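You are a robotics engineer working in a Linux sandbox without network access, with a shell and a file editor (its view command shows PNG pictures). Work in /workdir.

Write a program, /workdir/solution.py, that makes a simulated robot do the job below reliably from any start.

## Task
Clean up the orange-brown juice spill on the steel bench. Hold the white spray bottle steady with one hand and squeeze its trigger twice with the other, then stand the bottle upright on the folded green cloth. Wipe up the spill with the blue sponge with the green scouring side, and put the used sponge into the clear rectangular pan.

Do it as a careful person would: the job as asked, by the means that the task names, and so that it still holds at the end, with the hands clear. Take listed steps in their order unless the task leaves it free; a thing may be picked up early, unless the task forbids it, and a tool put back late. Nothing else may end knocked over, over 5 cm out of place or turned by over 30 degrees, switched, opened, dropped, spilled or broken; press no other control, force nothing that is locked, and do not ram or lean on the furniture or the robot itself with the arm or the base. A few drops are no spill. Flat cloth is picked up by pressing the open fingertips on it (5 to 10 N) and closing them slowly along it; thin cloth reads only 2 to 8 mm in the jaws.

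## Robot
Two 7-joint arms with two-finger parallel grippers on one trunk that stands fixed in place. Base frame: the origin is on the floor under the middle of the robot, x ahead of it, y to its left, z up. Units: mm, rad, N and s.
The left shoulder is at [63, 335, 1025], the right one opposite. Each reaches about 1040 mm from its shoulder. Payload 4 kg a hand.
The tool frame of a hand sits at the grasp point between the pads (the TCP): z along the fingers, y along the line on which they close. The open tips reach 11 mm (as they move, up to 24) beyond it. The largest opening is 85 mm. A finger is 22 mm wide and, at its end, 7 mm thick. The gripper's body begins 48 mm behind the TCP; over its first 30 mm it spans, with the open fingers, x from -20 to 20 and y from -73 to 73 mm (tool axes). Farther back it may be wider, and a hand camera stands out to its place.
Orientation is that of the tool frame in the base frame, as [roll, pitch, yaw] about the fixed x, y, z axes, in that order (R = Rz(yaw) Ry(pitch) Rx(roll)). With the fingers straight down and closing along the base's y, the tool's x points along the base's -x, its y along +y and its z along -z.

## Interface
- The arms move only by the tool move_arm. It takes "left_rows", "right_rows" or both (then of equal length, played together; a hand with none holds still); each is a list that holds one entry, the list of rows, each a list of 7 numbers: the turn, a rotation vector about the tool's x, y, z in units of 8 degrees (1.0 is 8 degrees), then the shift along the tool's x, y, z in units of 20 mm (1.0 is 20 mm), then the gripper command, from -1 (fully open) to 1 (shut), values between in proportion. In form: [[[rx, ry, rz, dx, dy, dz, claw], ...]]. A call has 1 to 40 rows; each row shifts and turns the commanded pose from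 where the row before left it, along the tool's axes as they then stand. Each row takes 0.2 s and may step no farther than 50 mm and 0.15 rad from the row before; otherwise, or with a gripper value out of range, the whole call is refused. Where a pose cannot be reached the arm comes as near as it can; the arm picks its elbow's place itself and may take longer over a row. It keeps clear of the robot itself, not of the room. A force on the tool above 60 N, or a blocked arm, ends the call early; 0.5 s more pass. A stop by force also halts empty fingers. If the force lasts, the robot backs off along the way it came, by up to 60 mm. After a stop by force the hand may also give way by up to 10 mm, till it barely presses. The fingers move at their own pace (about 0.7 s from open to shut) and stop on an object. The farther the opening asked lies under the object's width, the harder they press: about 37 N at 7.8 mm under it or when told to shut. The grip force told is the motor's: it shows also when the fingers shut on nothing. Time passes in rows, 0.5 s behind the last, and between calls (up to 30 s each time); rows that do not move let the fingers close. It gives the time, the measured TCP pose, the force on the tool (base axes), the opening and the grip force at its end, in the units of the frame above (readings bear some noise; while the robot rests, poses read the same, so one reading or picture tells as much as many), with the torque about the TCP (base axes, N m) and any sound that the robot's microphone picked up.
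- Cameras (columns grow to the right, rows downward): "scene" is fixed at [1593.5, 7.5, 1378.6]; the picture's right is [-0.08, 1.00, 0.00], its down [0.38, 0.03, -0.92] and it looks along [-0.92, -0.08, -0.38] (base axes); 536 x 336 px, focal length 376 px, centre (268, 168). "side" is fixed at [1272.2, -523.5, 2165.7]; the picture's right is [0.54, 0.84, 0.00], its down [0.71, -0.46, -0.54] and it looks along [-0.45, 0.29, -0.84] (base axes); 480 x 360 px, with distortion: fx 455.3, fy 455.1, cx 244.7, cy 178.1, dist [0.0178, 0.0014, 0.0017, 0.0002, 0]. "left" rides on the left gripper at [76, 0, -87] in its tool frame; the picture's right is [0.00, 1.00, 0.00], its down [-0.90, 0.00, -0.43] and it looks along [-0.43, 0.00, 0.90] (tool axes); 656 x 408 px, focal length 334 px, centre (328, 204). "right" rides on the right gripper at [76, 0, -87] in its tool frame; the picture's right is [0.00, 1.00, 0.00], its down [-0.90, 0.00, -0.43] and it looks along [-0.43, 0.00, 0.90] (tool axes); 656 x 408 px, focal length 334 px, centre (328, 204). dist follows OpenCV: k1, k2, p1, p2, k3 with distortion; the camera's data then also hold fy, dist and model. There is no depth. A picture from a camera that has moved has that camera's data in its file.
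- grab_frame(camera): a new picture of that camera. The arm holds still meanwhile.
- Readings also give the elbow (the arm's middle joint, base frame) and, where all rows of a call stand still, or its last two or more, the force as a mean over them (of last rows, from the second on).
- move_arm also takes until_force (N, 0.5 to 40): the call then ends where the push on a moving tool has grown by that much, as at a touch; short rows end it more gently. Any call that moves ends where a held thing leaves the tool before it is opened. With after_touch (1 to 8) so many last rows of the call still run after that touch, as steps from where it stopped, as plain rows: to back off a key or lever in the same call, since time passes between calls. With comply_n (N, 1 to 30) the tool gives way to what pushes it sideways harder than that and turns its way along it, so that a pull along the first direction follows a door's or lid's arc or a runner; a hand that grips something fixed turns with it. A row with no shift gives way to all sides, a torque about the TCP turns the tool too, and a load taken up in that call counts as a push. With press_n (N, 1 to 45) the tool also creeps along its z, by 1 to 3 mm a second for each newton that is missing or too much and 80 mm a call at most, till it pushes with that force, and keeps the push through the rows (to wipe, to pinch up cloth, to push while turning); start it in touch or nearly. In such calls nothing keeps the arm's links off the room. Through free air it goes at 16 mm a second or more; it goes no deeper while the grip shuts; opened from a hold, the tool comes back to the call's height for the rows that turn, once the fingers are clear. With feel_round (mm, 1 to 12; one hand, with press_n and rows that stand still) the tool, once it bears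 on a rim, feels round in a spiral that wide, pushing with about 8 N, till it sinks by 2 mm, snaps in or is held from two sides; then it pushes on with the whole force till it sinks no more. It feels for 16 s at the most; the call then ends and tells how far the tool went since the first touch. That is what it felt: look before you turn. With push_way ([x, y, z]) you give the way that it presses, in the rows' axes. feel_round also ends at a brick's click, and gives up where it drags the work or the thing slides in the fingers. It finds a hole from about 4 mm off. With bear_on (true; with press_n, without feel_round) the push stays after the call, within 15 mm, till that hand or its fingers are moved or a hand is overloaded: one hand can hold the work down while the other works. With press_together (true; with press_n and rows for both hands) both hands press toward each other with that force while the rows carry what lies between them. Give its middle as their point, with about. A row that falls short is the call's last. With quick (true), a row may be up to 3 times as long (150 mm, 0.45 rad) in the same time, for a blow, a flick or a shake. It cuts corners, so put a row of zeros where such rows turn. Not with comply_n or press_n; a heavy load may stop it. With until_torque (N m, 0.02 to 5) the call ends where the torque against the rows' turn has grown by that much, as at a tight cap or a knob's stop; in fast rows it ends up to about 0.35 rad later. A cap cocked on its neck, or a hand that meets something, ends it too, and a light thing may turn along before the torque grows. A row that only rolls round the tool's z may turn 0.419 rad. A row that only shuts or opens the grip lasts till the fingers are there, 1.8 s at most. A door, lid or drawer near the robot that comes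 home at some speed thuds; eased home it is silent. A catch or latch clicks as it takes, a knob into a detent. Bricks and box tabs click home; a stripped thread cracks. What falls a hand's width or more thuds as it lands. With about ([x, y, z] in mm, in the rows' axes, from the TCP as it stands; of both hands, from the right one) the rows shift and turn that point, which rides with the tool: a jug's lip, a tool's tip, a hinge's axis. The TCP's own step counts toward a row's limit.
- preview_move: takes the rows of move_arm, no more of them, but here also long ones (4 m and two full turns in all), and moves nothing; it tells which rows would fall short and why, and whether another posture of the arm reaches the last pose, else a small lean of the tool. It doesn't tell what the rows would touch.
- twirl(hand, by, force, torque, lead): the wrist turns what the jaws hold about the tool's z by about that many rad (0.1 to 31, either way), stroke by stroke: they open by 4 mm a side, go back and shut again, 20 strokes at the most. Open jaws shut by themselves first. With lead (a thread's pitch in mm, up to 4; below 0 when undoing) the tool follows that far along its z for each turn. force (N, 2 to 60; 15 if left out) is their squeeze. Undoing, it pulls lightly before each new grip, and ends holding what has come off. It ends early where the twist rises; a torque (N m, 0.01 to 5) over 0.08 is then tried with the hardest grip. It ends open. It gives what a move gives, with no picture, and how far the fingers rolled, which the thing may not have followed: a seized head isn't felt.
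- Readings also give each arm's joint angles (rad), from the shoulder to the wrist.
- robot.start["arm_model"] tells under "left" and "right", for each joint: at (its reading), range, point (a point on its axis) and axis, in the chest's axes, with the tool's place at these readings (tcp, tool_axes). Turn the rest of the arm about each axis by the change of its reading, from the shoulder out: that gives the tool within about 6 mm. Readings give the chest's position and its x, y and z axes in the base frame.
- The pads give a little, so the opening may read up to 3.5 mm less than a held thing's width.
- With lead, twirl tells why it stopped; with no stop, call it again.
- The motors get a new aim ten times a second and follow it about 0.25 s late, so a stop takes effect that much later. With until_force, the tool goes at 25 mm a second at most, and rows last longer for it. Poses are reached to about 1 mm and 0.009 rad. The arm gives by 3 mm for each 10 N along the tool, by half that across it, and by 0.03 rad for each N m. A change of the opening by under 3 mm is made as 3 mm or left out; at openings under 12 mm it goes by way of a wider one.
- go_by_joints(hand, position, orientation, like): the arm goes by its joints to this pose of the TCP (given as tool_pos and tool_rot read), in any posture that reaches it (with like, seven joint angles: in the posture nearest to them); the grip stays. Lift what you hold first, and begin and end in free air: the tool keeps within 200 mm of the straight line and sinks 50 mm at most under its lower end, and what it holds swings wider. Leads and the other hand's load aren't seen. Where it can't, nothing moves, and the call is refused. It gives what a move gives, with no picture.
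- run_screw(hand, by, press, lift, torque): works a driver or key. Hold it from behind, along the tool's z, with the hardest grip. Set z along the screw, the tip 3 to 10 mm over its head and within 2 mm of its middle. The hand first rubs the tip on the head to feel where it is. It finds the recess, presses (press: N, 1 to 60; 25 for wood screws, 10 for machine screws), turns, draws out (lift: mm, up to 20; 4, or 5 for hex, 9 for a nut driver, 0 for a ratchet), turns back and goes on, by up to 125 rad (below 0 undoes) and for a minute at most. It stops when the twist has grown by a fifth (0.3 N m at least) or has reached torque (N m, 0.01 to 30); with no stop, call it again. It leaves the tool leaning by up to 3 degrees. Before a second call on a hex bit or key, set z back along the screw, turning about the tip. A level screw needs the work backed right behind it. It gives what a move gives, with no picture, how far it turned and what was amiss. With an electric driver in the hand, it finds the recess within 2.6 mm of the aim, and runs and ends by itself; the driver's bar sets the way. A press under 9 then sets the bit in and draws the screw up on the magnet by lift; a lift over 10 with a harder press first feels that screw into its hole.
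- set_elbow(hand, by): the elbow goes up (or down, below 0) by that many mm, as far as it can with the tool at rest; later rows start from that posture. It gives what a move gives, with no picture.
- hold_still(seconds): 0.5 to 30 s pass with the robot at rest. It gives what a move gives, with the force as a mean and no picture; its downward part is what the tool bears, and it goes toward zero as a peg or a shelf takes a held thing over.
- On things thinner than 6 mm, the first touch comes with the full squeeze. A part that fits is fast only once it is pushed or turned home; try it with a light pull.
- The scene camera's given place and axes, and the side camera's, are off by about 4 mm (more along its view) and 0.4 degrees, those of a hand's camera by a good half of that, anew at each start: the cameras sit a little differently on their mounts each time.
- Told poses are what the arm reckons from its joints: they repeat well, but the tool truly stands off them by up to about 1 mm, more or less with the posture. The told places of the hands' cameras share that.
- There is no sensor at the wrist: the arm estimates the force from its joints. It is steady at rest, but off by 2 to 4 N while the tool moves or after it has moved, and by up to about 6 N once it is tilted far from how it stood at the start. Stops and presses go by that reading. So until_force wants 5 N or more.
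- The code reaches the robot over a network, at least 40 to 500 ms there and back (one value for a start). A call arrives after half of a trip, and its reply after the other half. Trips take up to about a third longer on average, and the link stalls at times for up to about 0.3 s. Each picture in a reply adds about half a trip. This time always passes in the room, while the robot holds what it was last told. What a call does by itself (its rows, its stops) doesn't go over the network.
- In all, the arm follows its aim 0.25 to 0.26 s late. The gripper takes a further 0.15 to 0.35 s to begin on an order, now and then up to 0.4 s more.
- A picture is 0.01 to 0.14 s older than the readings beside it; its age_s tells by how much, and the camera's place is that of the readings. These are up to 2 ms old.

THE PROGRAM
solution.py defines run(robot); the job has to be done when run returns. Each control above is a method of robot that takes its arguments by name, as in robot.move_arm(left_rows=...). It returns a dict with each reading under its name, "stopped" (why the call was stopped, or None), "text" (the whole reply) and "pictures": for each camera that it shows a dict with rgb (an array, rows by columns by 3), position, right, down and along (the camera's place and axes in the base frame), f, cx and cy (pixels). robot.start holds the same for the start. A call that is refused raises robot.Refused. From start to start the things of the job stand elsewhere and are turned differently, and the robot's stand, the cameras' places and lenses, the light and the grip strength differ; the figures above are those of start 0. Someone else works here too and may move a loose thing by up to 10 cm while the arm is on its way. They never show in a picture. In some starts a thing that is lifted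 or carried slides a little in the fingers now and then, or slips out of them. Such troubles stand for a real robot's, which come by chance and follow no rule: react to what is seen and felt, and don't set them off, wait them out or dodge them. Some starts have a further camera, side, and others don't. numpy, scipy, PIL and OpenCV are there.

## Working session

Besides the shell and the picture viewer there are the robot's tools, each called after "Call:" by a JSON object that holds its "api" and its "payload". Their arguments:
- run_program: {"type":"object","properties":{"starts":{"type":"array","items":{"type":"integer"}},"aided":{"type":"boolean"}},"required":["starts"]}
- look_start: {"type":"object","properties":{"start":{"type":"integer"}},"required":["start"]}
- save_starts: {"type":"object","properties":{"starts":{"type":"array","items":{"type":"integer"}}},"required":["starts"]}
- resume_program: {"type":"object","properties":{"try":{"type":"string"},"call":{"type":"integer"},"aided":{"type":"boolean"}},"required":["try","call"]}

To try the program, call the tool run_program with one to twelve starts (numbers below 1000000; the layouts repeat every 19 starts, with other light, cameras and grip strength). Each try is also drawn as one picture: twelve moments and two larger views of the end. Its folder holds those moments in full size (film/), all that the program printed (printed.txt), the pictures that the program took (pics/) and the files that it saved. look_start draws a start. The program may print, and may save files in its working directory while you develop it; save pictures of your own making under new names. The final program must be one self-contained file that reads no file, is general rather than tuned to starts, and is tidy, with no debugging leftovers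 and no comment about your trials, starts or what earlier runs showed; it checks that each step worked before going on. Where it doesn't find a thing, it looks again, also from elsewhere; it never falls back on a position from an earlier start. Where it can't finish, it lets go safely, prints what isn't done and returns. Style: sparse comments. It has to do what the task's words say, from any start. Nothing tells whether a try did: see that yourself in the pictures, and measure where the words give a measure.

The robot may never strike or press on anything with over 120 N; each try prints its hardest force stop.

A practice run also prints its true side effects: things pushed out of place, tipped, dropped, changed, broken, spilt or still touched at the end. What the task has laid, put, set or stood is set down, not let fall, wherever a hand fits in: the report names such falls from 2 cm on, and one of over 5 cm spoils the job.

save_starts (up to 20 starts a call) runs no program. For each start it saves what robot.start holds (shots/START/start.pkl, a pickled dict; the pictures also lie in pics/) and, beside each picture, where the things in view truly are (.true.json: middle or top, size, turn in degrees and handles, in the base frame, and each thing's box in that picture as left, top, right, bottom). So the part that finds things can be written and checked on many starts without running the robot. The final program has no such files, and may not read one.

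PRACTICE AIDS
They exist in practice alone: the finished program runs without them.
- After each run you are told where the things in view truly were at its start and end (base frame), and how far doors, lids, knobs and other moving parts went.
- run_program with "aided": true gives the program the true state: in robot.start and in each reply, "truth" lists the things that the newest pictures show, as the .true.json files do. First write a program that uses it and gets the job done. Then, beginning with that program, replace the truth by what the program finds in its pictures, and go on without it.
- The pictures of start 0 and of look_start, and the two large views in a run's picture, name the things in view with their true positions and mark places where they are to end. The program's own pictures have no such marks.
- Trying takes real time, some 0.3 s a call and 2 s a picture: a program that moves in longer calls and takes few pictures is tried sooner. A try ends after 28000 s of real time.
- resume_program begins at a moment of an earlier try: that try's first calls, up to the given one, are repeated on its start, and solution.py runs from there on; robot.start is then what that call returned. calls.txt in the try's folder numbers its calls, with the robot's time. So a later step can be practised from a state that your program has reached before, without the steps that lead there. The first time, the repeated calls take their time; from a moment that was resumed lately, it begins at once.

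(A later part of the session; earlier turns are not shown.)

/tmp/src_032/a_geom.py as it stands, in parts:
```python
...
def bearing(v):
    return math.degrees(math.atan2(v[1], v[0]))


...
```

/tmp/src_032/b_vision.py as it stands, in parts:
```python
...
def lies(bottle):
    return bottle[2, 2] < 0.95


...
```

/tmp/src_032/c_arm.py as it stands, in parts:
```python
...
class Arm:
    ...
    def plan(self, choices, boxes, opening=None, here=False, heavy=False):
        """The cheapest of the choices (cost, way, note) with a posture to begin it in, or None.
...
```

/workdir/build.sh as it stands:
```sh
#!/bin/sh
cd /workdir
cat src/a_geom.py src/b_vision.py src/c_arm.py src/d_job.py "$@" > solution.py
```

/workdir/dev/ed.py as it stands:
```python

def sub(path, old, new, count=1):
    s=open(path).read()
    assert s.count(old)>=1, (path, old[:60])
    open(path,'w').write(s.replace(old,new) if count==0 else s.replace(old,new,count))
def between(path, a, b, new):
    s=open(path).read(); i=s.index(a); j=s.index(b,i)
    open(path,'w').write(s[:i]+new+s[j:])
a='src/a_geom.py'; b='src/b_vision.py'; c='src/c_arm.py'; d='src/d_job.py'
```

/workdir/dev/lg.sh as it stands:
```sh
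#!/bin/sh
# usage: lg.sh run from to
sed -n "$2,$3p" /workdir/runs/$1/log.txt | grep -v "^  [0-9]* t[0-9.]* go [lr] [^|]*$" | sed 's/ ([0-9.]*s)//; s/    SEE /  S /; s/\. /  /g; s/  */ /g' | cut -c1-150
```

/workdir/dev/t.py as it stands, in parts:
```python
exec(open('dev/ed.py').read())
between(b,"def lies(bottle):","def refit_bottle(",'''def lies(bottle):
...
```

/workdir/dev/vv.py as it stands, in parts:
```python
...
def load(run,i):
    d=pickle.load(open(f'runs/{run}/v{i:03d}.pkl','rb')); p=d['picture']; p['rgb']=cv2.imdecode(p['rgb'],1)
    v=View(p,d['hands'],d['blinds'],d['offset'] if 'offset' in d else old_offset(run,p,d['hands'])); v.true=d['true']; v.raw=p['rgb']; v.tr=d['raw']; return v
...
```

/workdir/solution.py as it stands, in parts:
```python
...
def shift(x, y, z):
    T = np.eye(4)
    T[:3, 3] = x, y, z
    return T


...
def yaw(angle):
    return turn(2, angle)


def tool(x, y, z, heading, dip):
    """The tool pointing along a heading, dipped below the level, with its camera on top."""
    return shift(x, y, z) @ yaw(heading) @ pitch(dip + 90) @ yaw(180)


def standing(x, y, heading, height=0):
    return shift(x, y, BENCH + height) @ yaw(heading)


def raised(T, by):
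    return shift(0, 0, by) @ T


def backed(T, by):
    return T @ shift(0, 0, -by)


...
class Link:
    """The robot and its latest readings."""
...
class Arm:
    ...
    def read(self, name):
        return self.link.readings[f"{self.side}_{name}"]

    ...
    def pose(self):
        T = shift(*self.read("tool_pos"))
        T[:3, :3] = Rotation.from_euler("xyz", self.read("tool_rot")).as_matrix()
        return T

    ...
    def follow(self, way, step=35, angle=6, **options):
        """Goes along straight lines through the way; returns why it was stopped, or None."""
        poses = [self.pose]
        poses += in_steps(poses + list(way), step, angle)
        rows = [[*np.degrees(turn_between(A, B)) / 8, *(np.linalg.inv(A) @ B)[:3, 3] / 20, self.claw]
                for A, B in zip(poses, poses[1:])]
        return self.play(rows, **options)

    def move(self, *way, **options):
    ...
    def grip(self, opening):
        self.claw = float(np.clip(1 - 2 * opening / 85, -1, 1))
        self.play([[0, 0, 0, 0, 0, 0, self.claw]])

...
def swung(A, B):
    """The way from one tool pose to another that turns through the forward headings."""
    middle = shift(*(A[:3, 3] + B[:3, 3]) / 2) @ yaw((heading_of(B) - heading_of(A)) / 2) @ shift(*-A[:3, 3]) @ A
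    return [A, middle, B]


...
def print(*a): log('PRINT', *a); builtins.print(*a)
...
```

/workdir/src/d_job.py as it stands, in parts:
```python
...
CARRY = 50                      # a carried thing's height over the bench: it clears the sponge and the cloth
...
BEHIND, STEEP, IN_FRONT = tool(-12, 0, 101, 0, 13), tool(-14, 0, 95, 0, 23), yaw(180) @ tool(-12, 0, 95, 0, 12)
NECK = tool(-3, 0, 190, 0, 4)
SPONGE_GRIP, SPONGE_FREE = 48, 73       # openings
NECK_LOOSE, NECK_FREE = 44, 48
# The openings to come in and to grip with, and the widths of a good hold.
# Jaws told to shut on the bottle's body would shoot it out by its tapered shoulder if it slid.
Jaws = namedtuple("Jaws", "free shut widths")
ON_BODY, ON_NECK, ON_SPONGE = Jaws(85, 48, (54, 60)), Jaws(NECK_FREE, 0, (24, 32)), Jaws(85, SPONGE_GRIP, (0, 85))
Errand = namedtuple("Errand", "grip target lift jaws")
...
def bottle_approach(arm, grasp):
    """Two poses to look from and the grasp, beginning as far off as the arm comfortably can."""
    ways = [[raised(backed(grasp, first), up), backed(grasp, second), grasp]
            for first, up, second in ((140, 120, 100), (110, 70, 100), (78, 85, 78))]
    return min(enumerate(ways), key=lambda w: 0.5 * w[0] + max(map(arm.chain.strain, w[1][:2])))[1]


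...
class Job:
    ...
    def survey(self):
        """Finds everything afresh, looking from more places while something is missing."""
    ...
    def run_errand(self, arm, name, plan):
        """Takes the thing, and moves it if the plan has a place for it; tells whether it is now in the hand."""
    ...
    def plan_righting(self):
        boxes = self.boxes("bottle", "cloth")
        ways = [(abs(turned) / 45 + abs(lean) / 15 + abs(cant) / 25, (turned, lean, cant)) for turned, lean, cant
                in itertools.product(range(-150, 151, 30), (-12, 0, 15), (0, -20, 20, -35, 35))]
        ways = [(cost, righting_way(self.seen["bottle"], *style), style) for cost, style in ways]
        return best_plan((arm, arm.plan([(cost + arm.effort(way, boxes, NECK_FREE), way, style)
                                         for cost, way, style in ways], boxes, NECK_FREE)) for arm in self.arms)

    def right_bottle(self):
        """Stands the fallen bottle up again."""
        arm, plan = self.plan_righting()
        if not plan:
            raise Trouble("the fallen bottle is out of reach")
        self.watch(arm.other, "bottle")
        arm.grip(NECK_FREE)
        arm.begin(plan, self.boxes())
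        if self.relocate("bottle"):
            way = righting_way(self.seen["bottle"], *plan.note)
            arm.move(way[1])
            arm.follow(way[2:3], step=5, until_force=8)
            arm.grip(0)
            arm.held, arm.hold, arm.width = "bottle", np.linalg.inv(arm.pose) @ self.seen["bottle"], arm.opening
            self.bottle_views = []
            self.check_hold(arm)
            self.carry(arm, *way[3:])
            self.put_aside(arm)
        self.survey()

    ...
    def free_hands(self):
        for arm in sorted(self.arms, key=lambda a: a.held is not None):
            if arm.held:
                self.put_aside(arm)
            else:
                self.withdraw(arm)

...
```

```bash
cd /workdir && sed -n 15,50p src/b_vision.py; cat > dev/x8.py <<'E'

import types, json
np.set_printoptions(precision=1, suppress=True, linewidth=200)
P = json.load(open('/workdir/dev/x8.json')) if False else PARAMS
def run(robot):
    link = Link.__new__(Link); link.robot = robot; link.readings = dict(robot.start)
    arm = Arm.__new__(Arm); arm.link, arm.side, arm.claw = link, 'left', 1 - 2 * 48 / 85
    _call = link.call
    def call(name, **k):
        r = _call(name, **k); o = ''
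        for t in r.get('truth') or []:
            if t['name'] == 'spray bottle': o = f"bottle {t['centre']} y{t['yaw']} t{t['tilt']}"
        print(r['t'], arm.pose[:3, 3], np.array(arm.read('contact_force')), arm.opening, arm.read('grasp_force'), o, (r['stopped'] or '')[:60]); return r
    link.call = call
    B = standing(*P['at'])
    grasp = B @ yaw(P['side']) @ tool(P['deep'], 0, P['z'], 0, P['dip'])
    arm.move(backed(grasp, 80), grasp, step=15)
    arm.grip(P['shut'])
    arm.follow([raised(grasp, 50)], step=8, angle=2)
    end = shift(*P['move']) @ B @ yaw(P['turn']) @ np.linalg.inv(B) @ grasp
    for k in range(2):
        s = arm.follow(swung(arm.pose, raised(end if k % 2 == 0 else grasp, 50))[1:], step=8, angle=2)
        if s: break
    link.call('hold_still', seconds=2)
    link.call('grab_frame', camera='right')
E
cat > dev/x8.sh <<'E'
#!/bin/sh
cd /workdir; (echo "PARAMS = $1"; cat dev/x8.py) > /tmp/x8p.py; ./build.sh /tmp/x8p.py
E
chmod +x dev/x8.sh; dev/x8.sh "dict(at=(731.5,432.5,130),side=-90,deep=-3,z=190,dip=4,shut=0,move=(28,4,0),turn=-68)"; tail -3 solution.py
```

```text
def bottle_mesh():
    """The bottle as quadrangles, wound counter-clockwise from outside, and their colours."""
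    faces, colours = [], []

    def loft(rings, colour, n=20):
        angles = np.linspace(0, 2 * math.pi, n + 1)
        rows = [np.column_stack([a * np.cos(angles), b * np.sin(angles), np.full(n + 1, z)]) for z, a, b in rings]
        for low, high in zip(rows, rows[1:]):
            for i in range(n):
                faces.append([low[i], low[i + 1], high[i + 1], high[i]])
                colours.append(colour(np.mean(faces[-1], 0)) if callable(colour) else colour)

    def block(outline, half, colour):
        near, far = ([(x, y, z) for x, z in outline] for y in (-half, half))
        faces.extend([near, far[::-1]] + [[near[i], near[i - 1], far[i - 1], far[i]] for i in range(4)])
        colours.extend([colour] * 6)

    def label(p):
        if abs(p[0]) > 50 or not 12 < p[2] < 88:
            return WHITE
        return LABEL if p[1] > 0 or p[2] > 80 else PRINT

    loft([(z, 54, 29) for z in (0, 12, 80, 88, 106)], label, 16)
    loft([(106, 54, 29), (180, 14, 14), (208, 14, 14)], WHITE, 12)
    loft([(208, 14, 14), (208, 16.3, 16.3), (226, 16.3, 16.3), (226, 10.5, 10.5), (240, 10.5, 10.5)], GREEN, 10)
    block([(11, 240), (45, 250), (44, 270), (11, 269)], 12.5, WHITE)
    block([(-18, 239), (11, 240), (11, 269), (-18, 268)], 12.5, WHITE)
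    block([(-39, 228), (-18, 239), (-18, 268), (-33, 262)], 12.5, WHITE)
    block([(45, 253), (58, 253), (58, 269), (45, 269)], 8, GREEN)
    block([(39, 220), (46, 220), (40, 247), (32, 245)], 7, GREEN)
    block([(39, 201), (44, 201), (46, 220), (39, 220)], 7, GREEN)
    return np.array(faces, float), np.array(colours)


BOTTLE_FACES, BOTTLE_COLOURS = bottle_mesh()
BOTTLE_MIDDLES = BOTTLE_FACES.mean(1)
        if s: break
    link.call('hold_still', seconds=2)
    link.call('grab_frame', camera='right')
```

Call:
{"api": "resume_program", "payload": {"try": "044_start24", "call": 21, "aided": true}}

```text
start 24: the program crashed; ended at 78 s after 7 calls; force stops 0; side effects: spray cleaner is still touched; sponge was laid on the spill, not wiped over it; picture: runs/045_start24/film.png
truly, at the start (base frame, mm): spray bottle middle [732.0, 436.0, 935.0], turned -52.0 degrees; spray bottle trigger middle [709.0, 465.0, 1025.0], turned to -0.0 degrees (shut 0.0, open 20.0); folded cleaning cloth middle [687.0, 639.0, 810.0], turned 80.0 degrees; sponge middle [654.0, 169.0, 816.0]; returns pan middle [685.0, -480.0, 850.0], turned 36.0 degrees
truly, at the end (base frame, mm): spray bottle middle [739.0, 441.0, 977.0], turned -60.0 degrees; spray bottle trigger middle [725.0, 477.0, 1066.0], turned to -0.0 degrees (shut 0.0, open 20.0); folded cleaning cloth middle [687.0, 639.0, 810.0], turned 80.0 degrees; sponge middle [654.0, 169.0, 816.0]; returns pan middle [685.0, -480.0, 850.0], turned 36.0 degrees; fresh cut baby swiss wedge middle [928.0, 391.0, 818.0], turned -80.0 degrees; spare price tag middle [910.0, 520.0, 801.0], turned -90.0 degrees; fresh cut alpine reserve wedge middle [932.0, 219.0, 816.0], turned 100.0 degrees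; spare price tag middle [910.0, 640.0, 801.0], turned -90.0 degrees; date stamp middle [1030.0, 520.0, 839.0], turned -90.0 degrees; sealer switch middle [1084.0, 405.0, 866.0], turned to -22.0 degrees (shut -22.0, open 22.0); temperature log pad middle [1040.0, 635.0, 803.0], turned -90.0 degrees
truly, parts that move: spray bottle trigger turns from 0 (shut) to 20 (open) degrees: -0 at the start, -0 to -0 on the way, -0 at the end; sealer switch turns from -22 (shut) to 22 (open) degrees: -22 at the start, -22 to -22 on the way, -22 at the end
56.0 [728.9 430.2 990.4] [1.4 0.4 1.2] 48.4 0.0 bottle [732.0, 436.0, 935.0] y-52.0 t0 
57.8 [728.7 430.6 990.4] [1.5 0.5 1.2] 30.4 41.2 bottle [732.0, 436.0, 935.0] y-52.0 t0 
59.8 [ 729.8  429.7 1040.2] [ 0.6  1.4 -6.6] 29.6 0.1 bottle [733.0, 435.0, 978.0] y-53.0 t1 
67.5 [ 756.9  438.2 1038. ] [-0.7  0.9 -5.7] 29.6 38.6 bottle [770.0, 435.0, 975.0] y-126.0 t5 
74.9 [ 729.8  430.2 1039.5] [ 1.5  1.6 -7. ] 29.6 38.9 bottle [739.0, 441.0, 977.0] y-60.0 t4 
77.5 [ 729.7  430.3 1039.4] [ 1.6  1.6 -6.9] 29.6 38.4 bottle [739.0, 441.0, 977.0] y-60.0 t4 
Traceback (most recent call last):
  File "solution.py", line 1829, in run
    link.call('grab_frame', camera='right')
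    ~~~~~~~~~^^^^^^^^^^^^^^^^^^^^^^^^^^^^^^
  File "solution.py", line 1817, in call
    print(r['t'], arm.pose[:3, 3], np.array(arm.read('contact_force')), arm.opening, arm.read('grasp_force'), o, (r['stopped'] or '')[:60]); return r
          ~^^^^^
KeyError: 't'
```

```bash
cd /workdir && python3 - <<'E'
s=open('dev/x8.py').read()
s=s.replace("r['t'], arm","link.readings['t'], arm").replace("    link.call('grab_frame', camera='right')\n","")
s=s.replace("    arm.follow([raised(grasp, 50)], step=8, angle=2)\n","")
s=s.replace("arm.follow(swung(arm.pose, raised(end if k % 2 == 0 else grasp, 50))[1:], step=8, angle=2)","arm.follow(swung(raised(end if k % 2 else grasp, 50), raised(end if k % 2 == 0 else grasp, 50))[k > 0:], step=8, angle=2)")
s=s.replace("range(2)","range(P.get('n', 4))")
open('dev/x8.py','w').write(s)
E
dev/x8.sh "dict(at=(731.5,432.5,130),side=-90,deep=-3,z=190,dip=4,shut=0,move=(28,4,0),turn=-68)"
```

```text
(no output)
```

Call:
{"api": "resume_program", "payload": {"try": "044_start24", "call": 21, "aided": true}}

```text
start 24: the program ran to its end; ended at 93 s after 8 calls; force stops 0; side effects: spray cleaner is still touched; sponge was laid on the spill, not wiped over it; picture: runs/046_start24/film.png
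truly, at the start (base frame, mm): spray bottle middle [732.0, 436.0, 935.0], turned -52.0 degrees; spray bottle trigger middle [709.0, 465.0, 1025.0], turned to -0.0 degrees (shut 0.0, open 20.0); folded cleaning cloth middle [687.0, 639.0, 810.0], turned 80.0 degrees; sponge middle [654.0, 169.0, 816.0]; returns pan middle [685.0, -480.0, 850.0], turned 36.0 degrees
truly, at the end (base frame, mm): spray bottle middle [732.0, 437.0, 984.0], turned -53.0 degrees; spray bottle trigger middle [710.0, 465.0, 1075.0], turned to -0.0 degrees (shut 0.0, open 20.0); folded cleaning cloth middle [687.0, 639.0, 810.0], turned 80.0 degrees; sponge middle [654.0, 169.0, 816.0]; returns pan middle [685.0, -480.0, 850.0], turned 36.0 degrees; fresh cut baby swiss wedge middle [928.0, 391.0, 818.0], turned -80.0 degrees; spare price tag middle [910.0, 520.0, 801.0], turned -90.0 degrees; fresh cut alpine reserve wedge middle [932.0, 219.0, 816.0], turned 100.0 degrees; spare price tag middle [910.0, 640.0, 801.0], turned -90.0 degrees; date stamp middle [1030.0, 520.0, 839.0], turned -90.0 degrees; sealer switch middle [1084.0, 405.0, 866.0], turned to -22.0 degrees (shut -22.0, open 22.0); temperature log pad middle [1040.0, 635.0, 803.0], turned -90.0 degrees
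truly, parts that move: spray bottle trigger turns from 0 (shut) to 20 (open) degrees: -0 at the start, -0 to -0 on the way, -0 at the end; sealer switch turns from -22 (shut) to 22 (open) degrees: -22 at the start, -22 to -22 on the way, -22 at the end
56.0 [728.9 430.2 990.5] [1.4 0.4 1.2] 48.4 0.1 bottle [732.0, 436.0, 935.0] y-52.0 t0 
57.8 [728.7 430.6 990.5] [1.5 0.5 1.2] 30.4 41.4 bottle [732.0, 436.0, 935.0] y-52.0 t0 
66.4 [ 756.   437.3 1041.6] [-1.3  0.9 -5.7] 30.4 41.4 bottle [762.0, 438.0, 986.0] y-116.0 t1 
67.4 [ 757.3  437.5 1040.8] [-0.8  0.9 -5.9] 30.4 41.4 bottle [764.0, 438.0, 985.0] y-120.0 t1 
75.1 [ 729.8  430.5 1039.2] [ 1.9  1.1 -6.7] 30.4 41.1 bottle [733.0, 436.0, 984.0] y-52.0 t0 
83.3 [ 756.9  437.5 1040.4] [-0.8  1.8 -5.9] 30.4 40.7 bottle [763.0, 438.0, 985.0] y-120.0 t1 
90.7 [ 729.6  430.7 1039.5] [ 2.1  1.2 -6.2] 30.4 41.0 bottle [732.0, 436.0, 984.0] y-53.0 t0 
93.3 [ 729.7  431.1 1039.6] [ 1.8  1.1 -6.4] 30.4 41.0 bottle [732.0, 437.0, 984.0] y-53.0 t1
```

```bash
cd /workdir && dev/x8.sh "dict(at=(731.5,432.5,130),side=-90,deep=8,z=190,dip=-2,shut=0,move=(28,4,0),turn=-68)"
```

```text
(no output)
```

Call:
{"api": "resume_program", "payload": {"try": "044_start24", "call": 21, "aided": true}}

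```text
start 24: the program ran to its end; ended at 94 s after 8 calls; force stops 0; side effects: spray cleaner is still touched; sponge was laid on the spill, not wiped over it; picture: runs/047_start24/film.png
truly, at the start (base frame, mm): spray bottle middle [732.0, 436.0, 935.0], turned -52.0 degrees; spray bottle trigger middle [709.0, 465.0, 1025.0], turned to -0.0 degrees (shut 0.0, open 20.0); folded cleaning cloth middle [687.0, 639.0, 810.0], turned 80.0 degrees; sponge middle [654.0, 169.0, 816.0]; returns pan middle [685.0, -480.0, 850.0], turned 36.0 degrees
truly, at the end (base frame, mm): spray bottle middle [719.0, 425.0, 977.0], turned -75.0 degrees; spray bottle trigger middle [710.0, 461.0, 1068.0], turned to -0.0 degrees (shut 0.0, open 20.0); folded cleaning cloth middle [687.0, 639.0, 810.0], turned 80.0 degrees; sponge middle [654.0, 169.0, 816.0]; returns pan middle [685.0, -480.0, 850.0], turned 36.0 degrees; fresh cut baby swiss wedge middle [928.0, 391.0, 818.0], turned -80.0 degrees; spare price tag middle [910.0, 520.0, 801.0], turned -90.0 degrees; spare price tag middle [910.0, 640.0, 801.0], turned -90.0 degrees; fresh cut alpine reserve wedge middle [932.0, 219.0, 816.0], turned 100.0 degrees; date stamp middle [1030.0, 520.0, 839.0], turned -90.0 degrees; sealer switch middle [1084.0, 405.0, 866.0], turned to -22.0 degrees (shut -22.0, open 22.0); temperature log pad middle [1040.0, 635.0, 803.0], turned -90.0 degrees
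truly, parts that move: spray bottle trigger turns from 0 (shut) to 20 (open) degrees: -0 at the start, -0 to -0 on the way, -0 at the end; sealer switch turns from -22 (shut) to 22 (open) degrees: -22 at the start, -22 to -22 on the way, -22 at the end
56.2 [737.3 437.5 990.2] [1.2 0.7 0. ] 48.4 0.1 bottle [732.0, 436.0, 935.0] y-52.0 t0 
58.0 [736.9 437.4 990.7] [0.4 1.  0.6] 30.4 41.9 bottle [732.0, 436.0, 935.0] y-52.0 t0 
67.4 [ 765.2  433.  1041. ] [-0.5  1.5 -7. ] 30.8 28.9 bottle [745.0, 444.0, 979.0] y-139.0 t1 
68.5 [ 766.9  433.  1040.6] [-2.   0.8 -5.8] 30.8 28.7 bottle [748.0, 446.0, 978.0] y-143.0 t1 
76.0 [ 737.7  436.5 1040.1] [ 0.8  1.2 -7.8] 30.4 29.2 bottle [719.0, 424.0, 978.0] y-75.0 t1 
83.4 [ 766.4  433.7 1040.3] [-0.8  1.2 -6. ] 30.4 28.4 bottle [747.0, 447.0, 978.0] y-143.0 t1 
91.6 [ 737.5  437.8 1039.4] [ 1.9  0.5 -7.8] 30.4 28.8 bottle [719.0, 425.0, 978.0] y-75.0 t1 
94.2 [ 737.5  437.7 1039.2] [ 1.8  0.4 -7.7] 30.4 29.0 bottle [719.0, 425.0, 977.0] y-75.0 t1
```

```bash
cd /workdir && python3 - <<'E'
exec(open('dev/ed.py').read())
sub(d,"NECK = tool(-3, 0, 190, 0, 4)\n","NECK = tool(0, 0, 189, 0, -3)           # tips up, so that the collar cannot slide off the fingers\n")
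sub(d,"itertools.product(range(-150, 151, 30), (-12, 0, 15),","itertools.product(range(-150, 151, 30), (-12, -3, 15),")
sub(d,"""# Jaws told to shut on the bottle's body would shoot it out by its tapered shoulder if it slid.""","""# Jaws told to shut all the way would shoot the bottle out if it slid.""")
sub(d,"Jaws(NECK_FREE, 0, (24, 32))","Jaws(NECK_FREE, 21, (24, 32))")
sub(d,"""            arm.follow(way[2:3], step=5, until_force=8)
            arm.grip(0)
""","""            arm.follow(way[2:3], step=5, until_force=8)
            arm.grip(ON_NECK.shut)
""")
E
cat > dev/x9.py <<'E'

def work(self):
    self.survey()
    for k in range(6):
        try:
            bottle, boxes, arm = self.seen['bottle'], self.boxes('bottle'), self.left
            if lies(bottle): break
            h = bearing(bottle[:3, 0]) % 360
            target = standing(*np.clip(bottle[:2, 3], (660, -50), (730, 430)), 60 if h > 90 and h < 270 else 125)
            choices = []
            for side in ((-90,), (-45,), (-90, -45, 0))[k % 3] + (-90,):
                grip = yaw(side) @ NECK
                way, back = bottle_approach(arm, bottle @ grip), bottle_approach(arm, target @ grip)[::-1]
                choices.append((5 * len(choices), way + swung(raised(way[-1], CARRY), raised(back[0], CARRY)) + back, Errand(grip, target, CARRY, ON_NECK)))
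            self.run_errand(arm, 'bottle', arm.plan(choices, boxes, 48, heavy=True))
        except Trouble as t:
            print('T', t); self.free_hands(); self.survey()
Job.work = work
E
cat dev/spy.py dev/x9.py > /tmp/x9.py; ./build.sh /tmp/x9.py
```

```text
(no output)
```

Call:
{"api": "run_program", "payload": {"starts": [24,4,100,107], "aided": true}}

```text
start 24: the program ran to its end; ended at 369 s after 155 calls; force stops 0; side effects: sponge was laid on the spill, not wiped over it; picture: runs/048_start24/film.png
truly, at the start (base frame, mm): spray bottle middle [732.0, 436.0, 935.0], turned -52.0 degrees; spray bottle trigger middle [709.0, 465.0, 1025.0], turned to -0.0 degrees (shut 0.0, open 20.0); folded cleaning cloth middle [687.0, 639.0, 810.0], turned 80.0 degrees; sponge middle [654.0, 169.0, 816.0]; returns pan middle [685.0, -480.0, 850.0], turned 36.0 degrees
truly, at the end (base frame, mm): spray bottle middle [666.0, 418.0, 935.0], turned -78.0 degrees; spray bottle trigger middle [658.0, 454.0, 1025.0], turned to -0.0 degrees (shut 0.0, open 20.0); folded cleaning cloth middle [687.0, 639.0, 810.0], turned 80.0 degrees; sponge middle [654.0, 169.0, 816.0]; returns pan middle [685.0, -480.0, 850.0], turned 36.0 degrees
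truly, parts that move: spray bottle trigger turns from 0 (shut) to 20 (open) degrees: -0 at the start, -0 to -0 on the way, -0 at the end; sealer switch turns from -22 (shut) to 22 (open) degrees: -22 at the start, -22 to -22 on the way, -22 at the end; thermometer button slides from 0 (shut) to 3 (open) mm: -0 at the start, -0 to -0 on the way, -0 at the end

start 4: the program ran to its end; ended at 353 s after 171 calls; force stops 0; side effects: sponge was laid on the spill, not wiped over it; picture: runs/048_start4/film.png
truly, at the start (base frame, mm): spray bottle middle [628.0, -21.0, 935.0], turned -60.0 degrees; spray bottle trigger middle [609.0, 11.0, 1025.0], turned to -0.0 degrees (shut 0.0, open 20.0); folded cleaning cloth middle [693.0, 552.0, 810.0], turned 119.0 degrees; sponge middle [794.0, 29.0, 816.0]; returns pan middle [702.0, -556.0, 850.0], turned -165.0 degrees
truly, at the end (base frame, mm): spray bottle middle [665.0, -36.0, 935.0], turned -57.0 degrees; spray bottle trigger middle [645.0, -6.0, 1025.0], turned to -0.0 degrees (shut 0.0, open 20.0); folded cleaning cloth middle [693.0, 552.0, 810.0], turned 119.0 degrees; sponge middle [794.0, 29.0, 816.0]; returns pan middle [702.0, -556.0, 850.0], turned -165.0 degrees
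truly, parts that move: spray bottle trigger turns from 0 (shut) to 20 (open) degrees: -0 at the start, -0 to -0 on the way, -0 at the end; thermometer button slides from 0 (shut) to 3 (open) mm: -0 at the start, -0 to -0 on the way, -0 at the end; printer switch turns from -22 (shut) to 22 (open) degrees: -22 at the start, -22 to -22 on the way, -22 at the end

start 100: the program crashed; ended at 357 s after 162 calls; force stops 0; side effects: spray cleaner is still touched; sponge was laid on the spill, not wiped over it; picture: runs/048_start100/film.png
truly, at the start (base frame, mm): spray bottle middle [732.0, 436.0, 935.0], turned -52.0 degrees; spray bottle trigger middle [709.0, 465.0, 1025.0], turned to -0.0 degrees (shut 0.0, open 20.0); folded cleaning cloth middle [687.0, 639.0, 810.0], turned 80.0 degrees; sponge middle [654.0, 169.0, 816.0]; returns pan middle [685.0, -480.0, 850.0], turned 36.0 degrees
truly, at the end (base frame, mm): spray bottle middle [713.0, 442.0, 978.0], turned -142.0 degrees; spray bottle trigger middle [734.0, 468.0, 1070.0], turned to -0.0 degrees (shut 0.0, open 20.0); folded cleaning cloth middle [687.0, 639.0, 810.0], turned 80.0 degrees; sponge middle [654.0, 169.0, 816.0]; returns pan middle [685.0, -480.0, 850.0], turned 36.0 degrees; fresh cut baby swiss wedge middle [928.0, 391.0, 818.0], turned -80.0 degrees; spare price tag middle [910.0, 520.0, 801.0], turned -90.0 degrees; fresh cut alpine reserve wedge middle [932.0, 219.0, 816.0], turned 100.0 degrees; spare price tag middle [910.0, 640.0, 801.0], turned -90.0 degrees; date stamp middle [1030.0, 520.0, 839.0], turned -90.0 degrees; sealer switch middle [1084.0, 405.0, 866.0], turned to -22.0 degrees (shut -22.0, open 22.0); temperature log pad middle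 [1040.0, 635.0, 803.0], turned -90.0 degrees
truly, parts that move: spray bottle trigger turns from 0 (shut) to 20 (open) degrees: -0 at the start, -0 to 2.3 on the way, -0 at the end; sealer switch turns from -22 (shut) to 22 (open) degrees: -22 at the start, -22 to -22 on the way, -22 at the end; thermometer button slides from 0 (shut) to 3 (open) mm: -0 at the start, -0 to -0 on the way, -0 at the end
f isinstance(x, (str, Arm))]); r = f(self, *a, **k)
                                                                                                     ~^^^^^^^^^^^^^^^
  File "solution.py", line 1334, in shift_to
    self.carry(arm, *(plan.way if plan else swung(arm.pose, raised(end, lift))[1:]))
    ~~~~~~~~~~^^^^^^^^^^^^^^^^^^^^^^^^^^^^^^^^^^^^^^^^^^^^^^^^^^^^^^^^^^^^^^^^^^^^^^
  File "solution.py", line 1271, in carry
    self.check_hold(arm)
    ~~~~~~~~~~~~~~~^^^^^
  File "solution.py", line 1236, in check_hold
    raise Trouble(f"the {name} has slid in the hand")
<run_path>.Trouble: the bottle has slid in the hand

During handling of the above exception, another exception occurred:

Traceback (most recent call last):
  File "solution.py", line 1899, in run
    try: _run(robot)
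         ~~~~^^^^^^^
  File "solution.py", line 1803, in run
    Job(robot).work()
    ~~~~~~~~~~~~~~~^^
  File "solution.py", line 1918, in work
    print('T', t); self.free_hands(); self.survey()
                   ~~~~~~~~~~~~~~~^^
  File "solution.py", line 1890, in g
    log('>', n, *[x.side if isinstance(x, Arm) else x for x in a if isinstance(x, (str, Arm))]); r = f(self, *a, **k)
                                                                                                     ~^^^^^^^^^^^^^^^
  File "solution.py", line 1772, in free_hands
    self.put_aside(arm)
    ~~~~~~~~~~~~~~^^^^^
  File "solution.py", line 1890, in g
    log('>', n, *[x.side if isinstance(x, Arm) else x for x in a if isinstance(x, (str, Arm))]); r = f(self, *a, **k)
                                                                                                     ~^^^^^^^^^^^^^^^
  File "solution.py", line 1744, in put_aside
    self.let_go(arm)
    ~~~~~~~~~~~^^^^^
  File "solution.py", line 1890, in g
    log('>', n, *[x.side if isinstance(x, Arm) else x for x in a if isinstance(x, (str, Arm))]); r = f(self, *a, **k)
                                                                                                     ~^^^^^^^^^^^^^^^
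  File "solution.py", line 1282, in let_go
    self.leave_neck(arm)
    ~~~~~~~~~~~~~~~^^^^^
  File "solution.py", line 1299, in leave_neck
    raise Trouble("the bottle clings to the fingers")
<run_path>.Trouble: the bottle clings to the fingers

start 107: the program ran to its end; ended at 342 s after 141 calls; force stops 0; side effects: sponge was laid on the spill, not wiped over it; picture: runs/048_start107/film.png
truly, at the start (base frame, mm): spray bottle middle [727.0, 185.0, 935.0], turned -64.0 degrees; spray bottle trigger middle [711.0, 218.0, 1025.0], turned to -0.0 degrees (shut 0.0, open 20.0); folded cleaning cloth middle [739.0, 473.0, 810.0], turned -22.0 degrees; sponge middle [755.0, 51.0, 816.0]; returns pan middle [653.0, -509.0, 850.0], turned -107.0 degrees
truly, at the end (base frame, mm): spray bottle middle [710.0, 163.0, 935.0], turned -122.0 degrees; spray bottle trigger middle [730.0, 195.0, 1025.0], turned to -0.0 degrees (shut 0.0, open 20.0); folded cleaning cloth middle [739.0, 473.0, 810.0], turned -22.0 degrees; sponge middle [755.0, 51.0, 816.0]; returns pan middle [653.0, -509.0, 850.0], turned -107.0 degrees
truly, parts that move: spray bottle trigger turns from 0 (shut) to 20 (open) degrees: -0 at the start, -0 to -0 on the way, -0 at the end; thermometer button slides from 0 (shut) to 3 (open) mm: -0 at the start, -0 to -0 on the way, -0 at the end; sealer switch turns from -22 (shut) to 22 (open) degrees: -22 at the start, -22 to -22 on the way, -22 at the end; printer switch turns from -22 (shut) to 22 (open) degrees: -22 at the start, -22 to -22 on the way, -22 at the end
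T the bottle is out of reach
```

```bash
cd /workdir && for s in 24 4 107; do echo == $s; grep "lev1\|w4[45]\.. g.*bottle\|w0.0.*bottle\|SEE refit.*v\[[0-9]*, [0-9]*\]" runs/048_start$s/log.txt | sed 's/ ([0-9.]*s)//; s/  */ /g; s/row.*hand)://' | cut -c1-120; done
```

```text
== 24
 26 t61.5 mo7 l [ 732 435 1037] F[ 1 1 -7] w30.4 g35.2 | bottle [733 438 982] y-52 t1 lev1418 
 27 t70.0 mo36 l [ 731 430 1042] F[-1 2 -6] w30.4 g28.9 | bottle [712 443 980] y-144 t0 lev1402 
 28 t70.9 mo1 l [ 729 430 1038] F[-1 0 -6] w30.4 g28.8 | bottle [711 444 976] y-145 t0 lev1404 
 29 t74.2 mo15 l [731 429 997] F[-1 2 -2] w30.4 g29.3 | bottle [713 443 935] y-145 t0 lev1429  TOUCH
 30 t76.2 mo1 l [730 430 997] F[-2 0 2] w44.0 g0.0 | bottle [713 446 935] y-145 t1 
 31 t79.3 mo12 l [644 480 984] F[0 1 2] w44.0 g0.0 | bottle [712 443 935] y-144 t0 
 SEE refit_bottle bottle v[8, 9] q0.46 at [706.1 441.8 800. ] 35 err 4.7 -1.1
 50 t117.1 mo7 l [ 707 441 1040] F[-1 0 -6] w30.4 g35.2 | bottle [714 441 986] y-144 t0 lev1321 
 51 t125.8 mo40 l [ 706 431 1038] F[ 2 0 -8] w30.4 g35.0 | bottle [707 438 985] y-65 t1 lev1499 
 52 t127.6 mo6 l [ 706 430 1038] F[ 3 0 -8] w30.4 g34.8 | bottle [706 437 984] y-52 t1 lev1588 
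 53 t131.4 mo15 l [706 430 988] F[ 3 0 -4] w30.4 g35.7 | bottle [706 437 935] y-53 t0 lev1601  TOUCH
 SEE refit_bottle bottle v[14, 15] q0.29 at [705.8 432.4 800. ] 124 err 3.6 -2.9
 74 t172.9 mo7 l [ 706 434 1039] F[ 2 1 -7] w30.4 g28.4 | bottle [687 422 976] y-77 t0 lev1293 
 75 t180.3 mo34 l [ 706 430 1038] F[-1 1 -6] w30.4 g28.7 | bottle [688 443 976] y-145 t0 lev1401 
 76 t183.7 mo15 l [707 430 997] F[-1 0 -2] w30.4 g29.0 | bottle [689 443 935] y-145 t0 lev1428  TOUCH
 77 t185.6 mo1 l [706 430 997] F[-3 0 3] w44.0 g0.0 | bottle [690 445 935] y-145 t1 
 78 t188.9 mo12 l [620 480 986] F[0 0 2] w44.0 g0.1 | bottle [689 443 935] y-145 t0 
 SEE refit_bottle bottle v[20, 21] q0.42 at [682.6 442. 800. ] 35 err 5.2 0.5
 97 t227.7 mo7 l [ 684 442 1039] F[-1 0 -7] w30.4 g35.1 | bottle [687 442 985] y-145 t0 lev1471 
 98 t236.3 mo40 l [ 688 432 1038] F[ 2 0 -7] w30.4 g34.7 | bottle [689 434 984] y-66 t0 lev1267 
 99 t238.3 mo6 l [ 683 430 1038] F[ 2 0 -6] w30.4 g35.1 | bottle [684 433 984] y-54 t0 lev1301 
 100 t242.0 mo15 l [683 431 989] F[ 1 0 -2] w30.4 g35.4 | bottle [683 434 935] y-54 t0 lev1336  TOUCH
 SEE refit_bottle bottle v[26, 27] q0.44 at [682.7 430.8 800. ] 131 err 2.3 5.1
 121 t284.6 mo7 l [ 683 431 1038] F[ 2 0 -7] w30.4 g36.0 | bottle [684 435 984] y-54 t0 lev1296 
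 122 t293.2 mo36 l [ 682 429 1042] F[-1 1 -8] w30.4 g36.1 | bottle [686 430 987] y-123 t1 lev1325 
 123 t297.0 mo16 l [683 430 989] F[-1 1 -2] w30.4 g35.9 | bottle [688 431 935] y-124 t0 lev1361  TOUCH
 SEE refit_bottle bottle v[32, 33] q0.48 at [683.9 429.3 800. ] 60 err 3.3 4.1
 144 t337.7 mo7 l [ 684 430 1038] F[-2 1 -6] w29.6 g40.9 | bottle [691 429 977] y-124 t3 lev1339 
 145 t345.2 mo34 l [ 683 428 1040] F[ 1 1 -6] w30.4 g28.2 | bottle [663 417 978] y-80 t1 lev1272 
 146 t348.7 mo16 l [685 429 998] F[ 2 0 -4] w30.4 g28.8 | bottle [666 418 935] y-80 t1 lev1308  TOUCH
 147 t349.9 mo1 l [684 429 997] F[1 0 1] w44.0 g0.0 | bottle [664 420 936] y-78 t1 
 148 t353.1 mo12 l [603 373 985] F[1 2 1] w44.0 g0.1 | bottle [666 418 935] y-78 t0 
 SEE refit_bottle bottle v[38, 39] q0.43 at [664.6 413.2 800. ] 102 err 3.8 0.5
== 4
 26 t57.8 mo7 l [ 632 -25 1039] F[ 2 -3 -8] w29.4 g30.5 | bottle [632 -22 977] y-60 t3 lev1554 
 27 t65.5 mo32 l [ 660 -23 1042] F[ 1 -4 -7] w29.4 g30.5 | bottle [663 -22 980] y-121 t3 lev1372 
 28 t69.0 mo16 l [660 -23 997] F[ 1 -4 -3] w29.4 g30.1 | bottle [664 -22 936] y-121 t2 lev1407  TOUCH
 SEE refit_bottle bottle v[8, 9] q0.49 at [664.6 -29.3 800. ] 63 err 4.0 3.0
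 57 t112.0 mo7 l [ 666 -30 1038] F[ 1 -5 -6] w30.4 g26.2 | bottle [667 -27 984] y-119 t0 lev1369 
 58 t119.4 mo34 l [ 665 -29 1037] F[ 2 -1 -8] w30.4 g26.2 | bottle [663 -27 983] y-54 t1 lev1607 
 59 t123.1 mo15 l [665 -29 989] F[ 2 -2 -4] w30.4 g26.1 | bottle [662 -27 935] y-55 t0 lev1618  TOUCH
 SEE refit_bottle bottle v[14, 15] q0.52 at [663.4 -31.2 800. ] 126 err 4.0 1.0
 82 t165.7 mo7 l [ 665 -31 1038] F[ 2 -2 -8] w29.4 g30.1 | bottle [666 -27 977] y-55 t2 lev1631 
 83 t173.1 mo34 l [ 665 -30 1038] F[ 2 -4 -6] w29.4 g30.4 | bottle [669 -30 977] y-121 t2 lev1368 
 84 t176.4 mo15 l [664 -32 997] F[ 2 -5 -3] w29.4 g30.1 | bottle [668 -31 936] y-121 t2 lev1402  TOUCH
 SEE refit_bottle bottle v[20, 21] q0.45 at [665.8 -36.8 800. ] 58 err 5.6 -2.1
 105 t215.1 mo7 l [ 670 -39 1039] F[ 1 -3 -7] w30.4 g27.2 | bottle [671 -36 985] y-120 t1 lev1233 
 106 t222.1 mo32 l [ 666 -38 1039] F[ 0 -2 -7] w29.4 g24.7 | bottle [665 -36 978] y-60 t0 lev1520 
 107 t225.5 mo15 l [666 -35 995] F[ 3 -2 -4] w29.4 g24.4 | bottle [664 -33 935] y-60 t0 lev1505  TOUCH
 SEE refit_bottle bottle v[26, 27] q0.52 at [666.5 -37.7 800. ] 121 err 3.5 0.6
 129 t268.6 mo7 l [ 666 -39 1038] F[ 1 -3 -9] w30.7 g26.1 | bottle [665 -36 984] y-60 t1 lev1548 
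 130 t275.6 mo32 l [ 667 -39 1038] F[ 0 -5 -5] w30.7 g26.1 | bottle [670 -36 983] y-122 t1 lev1324 
 131 t279.4 mo15 l [667 -38 989] F[ 2 -4 -4] w30.7 g26.1 | bottle [669 -36 935] y-121 t0 lev1363  TOUCH
 SEE refit_bottle bottle v[32, 33] q0.54 at [667.9 -40.3 800. ] 60 err 3.3 1.3
 159 t320.6 mo7 l [ 670 -42 1037] F[ 2 -4 -7] w30.4 g27.0 | bottle [669 -38 983] y-121 t1 lev1390 
 160 t327.8 mo32 l [ 668 -39 1040] F[ 1 -3 -6] w30.4 g26.7 | bottle [665 -38 987] y-57 t1 lev1637 
 161 t331.7 mo16 l [668 -40 989] F[ 2 -2 -3] w30.4 g27.0 | bottle [665 -39 936] y-57 t1 lev1654  TOUCH
 162 t333.3 mo1 l [668 -40 990] F[ 2 -2 0] w44.2 g0.0 | bottle [665 -36 935] y-57 t0 
 SEE refit_bottle bottle v[38, 39] q0.48 at [665.7 -41.6 800. ] 123 err 4.4 0.2
== 107
 26 t66.5 mo7 l [ 727 184 1039] F[ 1 -1 -5] w30.4 g33.0 | bottle [727 187 985] y-64 t1 lev1458 
 27 t73.1 mo28 l [ 727 184 1038] F[ 1 -2 -6] w30.4 g33.6 | bottle [729 186 984] y-119 t0 lev1351 
 28 t77.0 mo15 l [728 183 989] F[ 0 0 -2] w30.4 g33.1 | bottle [730 184 935] y-120 t0 lev1390  TOUCH
 SEE refit_bottle bottle v[8, 9] q0.55 at [729.3 181.1 800. ] 64 err 2.8 3.7
 47 t112.3 mo7 l [ 727 182 1038] F[ 0 -3 -6] w30.4 g33.1 | bottle [729 185 983] y-120 t0 lev1349 
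 48 t119.6 mo32 l [ 730 180 1039] F[ 3 -1 -5] w30.4 g21.8 | bottle [711 169 977] y-80 t0 lev1521 
 49 t123.1 mo16 l [730 181 998] F[ 2 -4 0] w30.4 g22.0 | bottle [710 170 935] y-80 t0 lev1535  TOUCH
 50 t124.5 mo1 l [729 181 998] F[ 3 -4 4] w44.0 g0.1 | bottle [707 172 936] y-80 t1 
 51 t127.8 mo12 l [647 124 985] F[ 3 -1 3] w44.0 g0.0 | bottle [709 169 935] y-80 t0 
 SEE refit_bottle bottle v[14, 15] q0.53 at [708.5 165.6 800. ] 100 err 2.0 0.1
 76 t182.1 mo7 l [ 710 167 1037] F[ 0 -4 -6] w30.4 g33.5 | bottle [709 169 983] y-80 t0 lev1369 
 77 t187.6 mo20 l [ 709 165 1041] F[ 1 -1 -6] w30.4 g33.3 | bottle [711 167 986] y-119 t1 lev1316 
 78 t191.7 mo16 l [708 165 989] F[ 2 -3 -1] w30.4 g33.2 | bottle [710 167 935] y-119 t0 lev1353  TOUCH
 SEE refit_bottle bottle v[20, 21] q0.54 at [708.7 164.5 800. ] 64 err 1.5 3.0
 97 t227.8 mo7 l [ 710 164 1038] F[ 1 -2 -6] w29.7 g38.5 | bottle [710 166 977] y-122 t0 lev1324 
 98 t235.8 mo32 l [ 711 164 1040] F[ 1 -3 -5] w29.7 g38.1 | bottle [709 165 978] y-59 t0 lev1492 
 99 t239.6 mo16 l [710 164 996] F[ 4 -2 -2] w29.7 g38.4 | bottle [707 165 935] y-59 t0 lev1506  TOUCH
 SEE refit_bottle bottle v[26, 27] q0.57 at [707.5 161.4 800. ] 123 err 2.3 2.0
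 120 t287.9 mo7 l [ 709 163 1039] F[ 2 -3 -4] w30.4 g34.2 | bottle [707 165 984] y-59 t0 lev1480 
 121 t295.3 mo32 l [ 708 162 1037] F[ 1 -2 -5] w30.4 g34.5 | bottle [709 165 982] y-122 t0 lev1324 
 122 t299.3 mo15 l [709 161 990] F[ 0 -1 -1] w30.4 g34.3 | bottle [710 164 935] y-122 t0 lev1363  TOUCH
 SEE refit_bottle bottle v[32, 33] q0.56 at [709.7 160.4 800. ] 60 err 1.4 1.9
```

```bash
cd /workdir && n=$(grep -n "PRINT" runs/048_start100/log.txt | head -1 | cut -d: -f1); dev/lg.sh 048_start100 $((n-12)) $((n+30)); grep "lev1" runs/048_start100/log.txt | sed 's/  */ /g; s/row.*hand)://' | cut -c1-120
```

```text
 S refind_bottle bottle v[4, 5] q0.46 at [735 435.5 800 ] 131 err 2.2 3.0
 S refit_bottle bottle v[0, 1, 2, 3, 4, 5] q0.47 at [735 434 800.] 128 err 2.2 -0.5
 20 t52.5 mo9 l [654 374 984] F[ 3 -2 3] w48.3 g0.1 
 S refind_bottle bottle v[6, 7] q0.53 at [736.5 437 800 ] 128 err 4.2 -0.5
 S refit_bottle bottle v[0, 1, 2, 3, 4, 5, 6, 7] q0.46 at [735.5 435 800 ] 128 err 2.6 0.5
 23 t55.1 mo7 l [736 434 988] F[ 3 -2 0] w48.3 g0.1 
 24 t56.5 mo1 l [735 434 989] F[2 0 1] w30.3 g27.6 
 25 t58.5 mo7 l [ 738 435 1036] F[ 3 -1 0] w32.7 g15.2 | bottle [739 436 953] y-56 t2 lev1425 
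 26 t59.9 ho r [ 471 -380 1200] F[-2 1 0] w0.0 g26.4 
PRINT Taking it again: the bottle has slid in the hand.
 27 t62.4 mo13 l [ 737 433 1019] F[ 5 -1 2] w32.7 g33.0 | bottle [739 435 936] y-56 t2 lev1437 row 10 (left hand): TOUCH
 28 t64.0 mo1 l [ 736 435 1018] F[ 5 -1 -1] w48.0 g0.0 | bottle [735 437 936] y-56 t3 
 29 t67.2 mo13 l [ 625 347 1102] F[ 3 -1 0] w48.0 g0.1 | bottle [738 431 936] y-56 t3 
 31 t67.2 gr r [ 470 -380 1200] F[-2 2 0] w0.0 g26.2 | bottle [746 437 935] y-56 t2 
 S refind_bottle bottle v[8, 9] q0.23 at [736.5 429 800 ] 134 err 13.3 9.5
 S find_fallen_bottle bottle v[8, 9] q0.22 LYING centre [744.5 108.7 829.6] true [746.0, 437.0, 935.0] axis 154 up [0.66, -0.0]
PRINT T the bottle is not where it was
> free_hands
> survey
 32 t77.2 mo13 l [ 651 280 1201] F[1 2 0] w48.0 g0.1 | bottle [742 435 935] y-56 t0 
 33 t78.8 mo1 l [ 651 280 1200] F[1 0 1] w0.0 g24.1 
 34 t82.7 mo15 r [ 650 -280 1200] F[ 0 2 -1] w0.0 g26.5 
 39 t95.9 mo12 r [ 471 -381 1200] F[-2 4 -1] w0.0 g26.8 
 S find_standing_bottle bottle v[10, 11, 12, 13] q0.47 at [746 432.5 800 ] 124 err 3.4 0.0
 S find_standing_bottle bottle v[10, 11, 12, 13] q0.11 at [ 735.5 -490.5 820 ] -76 err 924.3 160.0
 S find_cloth cloth v[10, 11, 12, 13] q0.89 at [689 639 800.] 80 err 2.0 -0.5
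 S find_pan pan v[10, 11, 12, 13] q0.41 at [ 685 -482 800.] 36 err 2.0 0.0
 S find_sponge sponge v[10, 11, 12, 13] q0.79 at [656 169 800.] 123 err 2.0 0.7
> take left bottle
 43 t104.2 mo1 l [ 470 380 1200] F[ 4 -2 1] w47.7 g0.0 
 S refind_bottle bottle v[14, 15] q0.44 at [743 431.5 800 ] 121 err 2.3 -3.0
 S refit_bottle bottle v[10, 11, 12, 13, 14, 15] q0.43 at [745.5 432.5 800 ] 124 err 2.9 0.0
 50 t121.3 mo5 l [726 334 984] F[3 0 2] w47.7 g0.1 
 25 t58.5 mo7 l [ 738 435 1036] F[ 3 -1 0] w32.7 g15.2 | bottle [739 436 953] y-56 t2 lev1425 
 27 t62.4 mo13 l [ 737 433 1019] F[ 5 -1 2] w32.7 g33.0 | bottle [739 435 936] y-56 t2 lev1437  TOUCH
 55 t128.5 mo7 l [ 746 432 1039] F[ 2 2 -10] w30.0 g29.8 | bottle [744 434 984] y-56 t1 lev1668 
 56 t136.3 mo32 l [ 730 430 1039] F[ 4 -2 -7] w30.0 g28.7 | bottle [731 433 985] y-120 t1 lev1332 
 57 t140.0 mo16 l [730 431 990] F[ 5 -1 -1] w30.0 g29.5 | bottle [732 433 935] y-120 t1 lev1373  TOUCH
 78 t178.2 mo7 l [ 733 432 1038] F[ 3 -2 -7] w30.3 g28.0 | bottle [733 434 985] y-120 t1 lev1446 
 79 t185.2 mo32 l [ 729 430 1038] F[ 4 0 -5] w30.3 g27.8 | bottle [727 431 985] y-57 t1 lev1359 
 80 t189.0 mo15 l [731 431 989] F[ 3 -1 -3] w30.3 g27.7 | bottle [729 432 935] y-57 t1 lev1394  TOUCH
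 101 t225.5 mo7 l [ 735 432 1038] F[ 4 -2 -8] w30.3 g27.9 | bottle [731 432 984] y-56 t0 lev1404 
 102 t233.7 mo34 l [ 731 430 1038] F[ 4 -3 -6] w30.3 g26.9 | bottle [730 433 983] y-120 t0 lev1404 
 103 t237.4 mo15 l [731 429 990] F[ 3 -4 -2] w30.3 g28.0 | bottle [729 433 935] y-120 t0 lev1429  TOUCH
 124 t274.9 mo7 l [ 731 430 1039] F[ 4 0 -8] w30.0 g27.1 | bottle [731 431 983] y-120 t0 lev1337 
 125 t283.1 mo34 l [ 731 430 1040] F[ 2 1 -7] w30.0 g26.4 | bottle [729 430 984] y-56 t0 lev1634 
 126 t287.0 mo16 l [730 431 990] F[ 2 1 -3] w30.0 g26.4 | bottle [728 431 935] y-55 t0 lev1648  TOUCH
 147 t322.2 mo7 l [ 728 429 1038] F[ 3 -1 -6] w31.5 g32.8 | bottle [728 434 976] y-54 t3 lev1329 
 148 t330.0 mo32 l [ 729 429 1040] F[ 3 -1 -8] w32.4 g32.6 | bottle [730 431 957] y-118 t2 lev1449 
 152 t333.6 mo1 l [ 728 428 1039] F[ 4 -2 -6] w32.4 g32.7 lev1447 
 153 t334.4 mo1 l [ 728 430 1037] F[ 4 -1 -6] w32.4 g32.5 | bottle [729 432 954] y-118 t3 lev1450 
```

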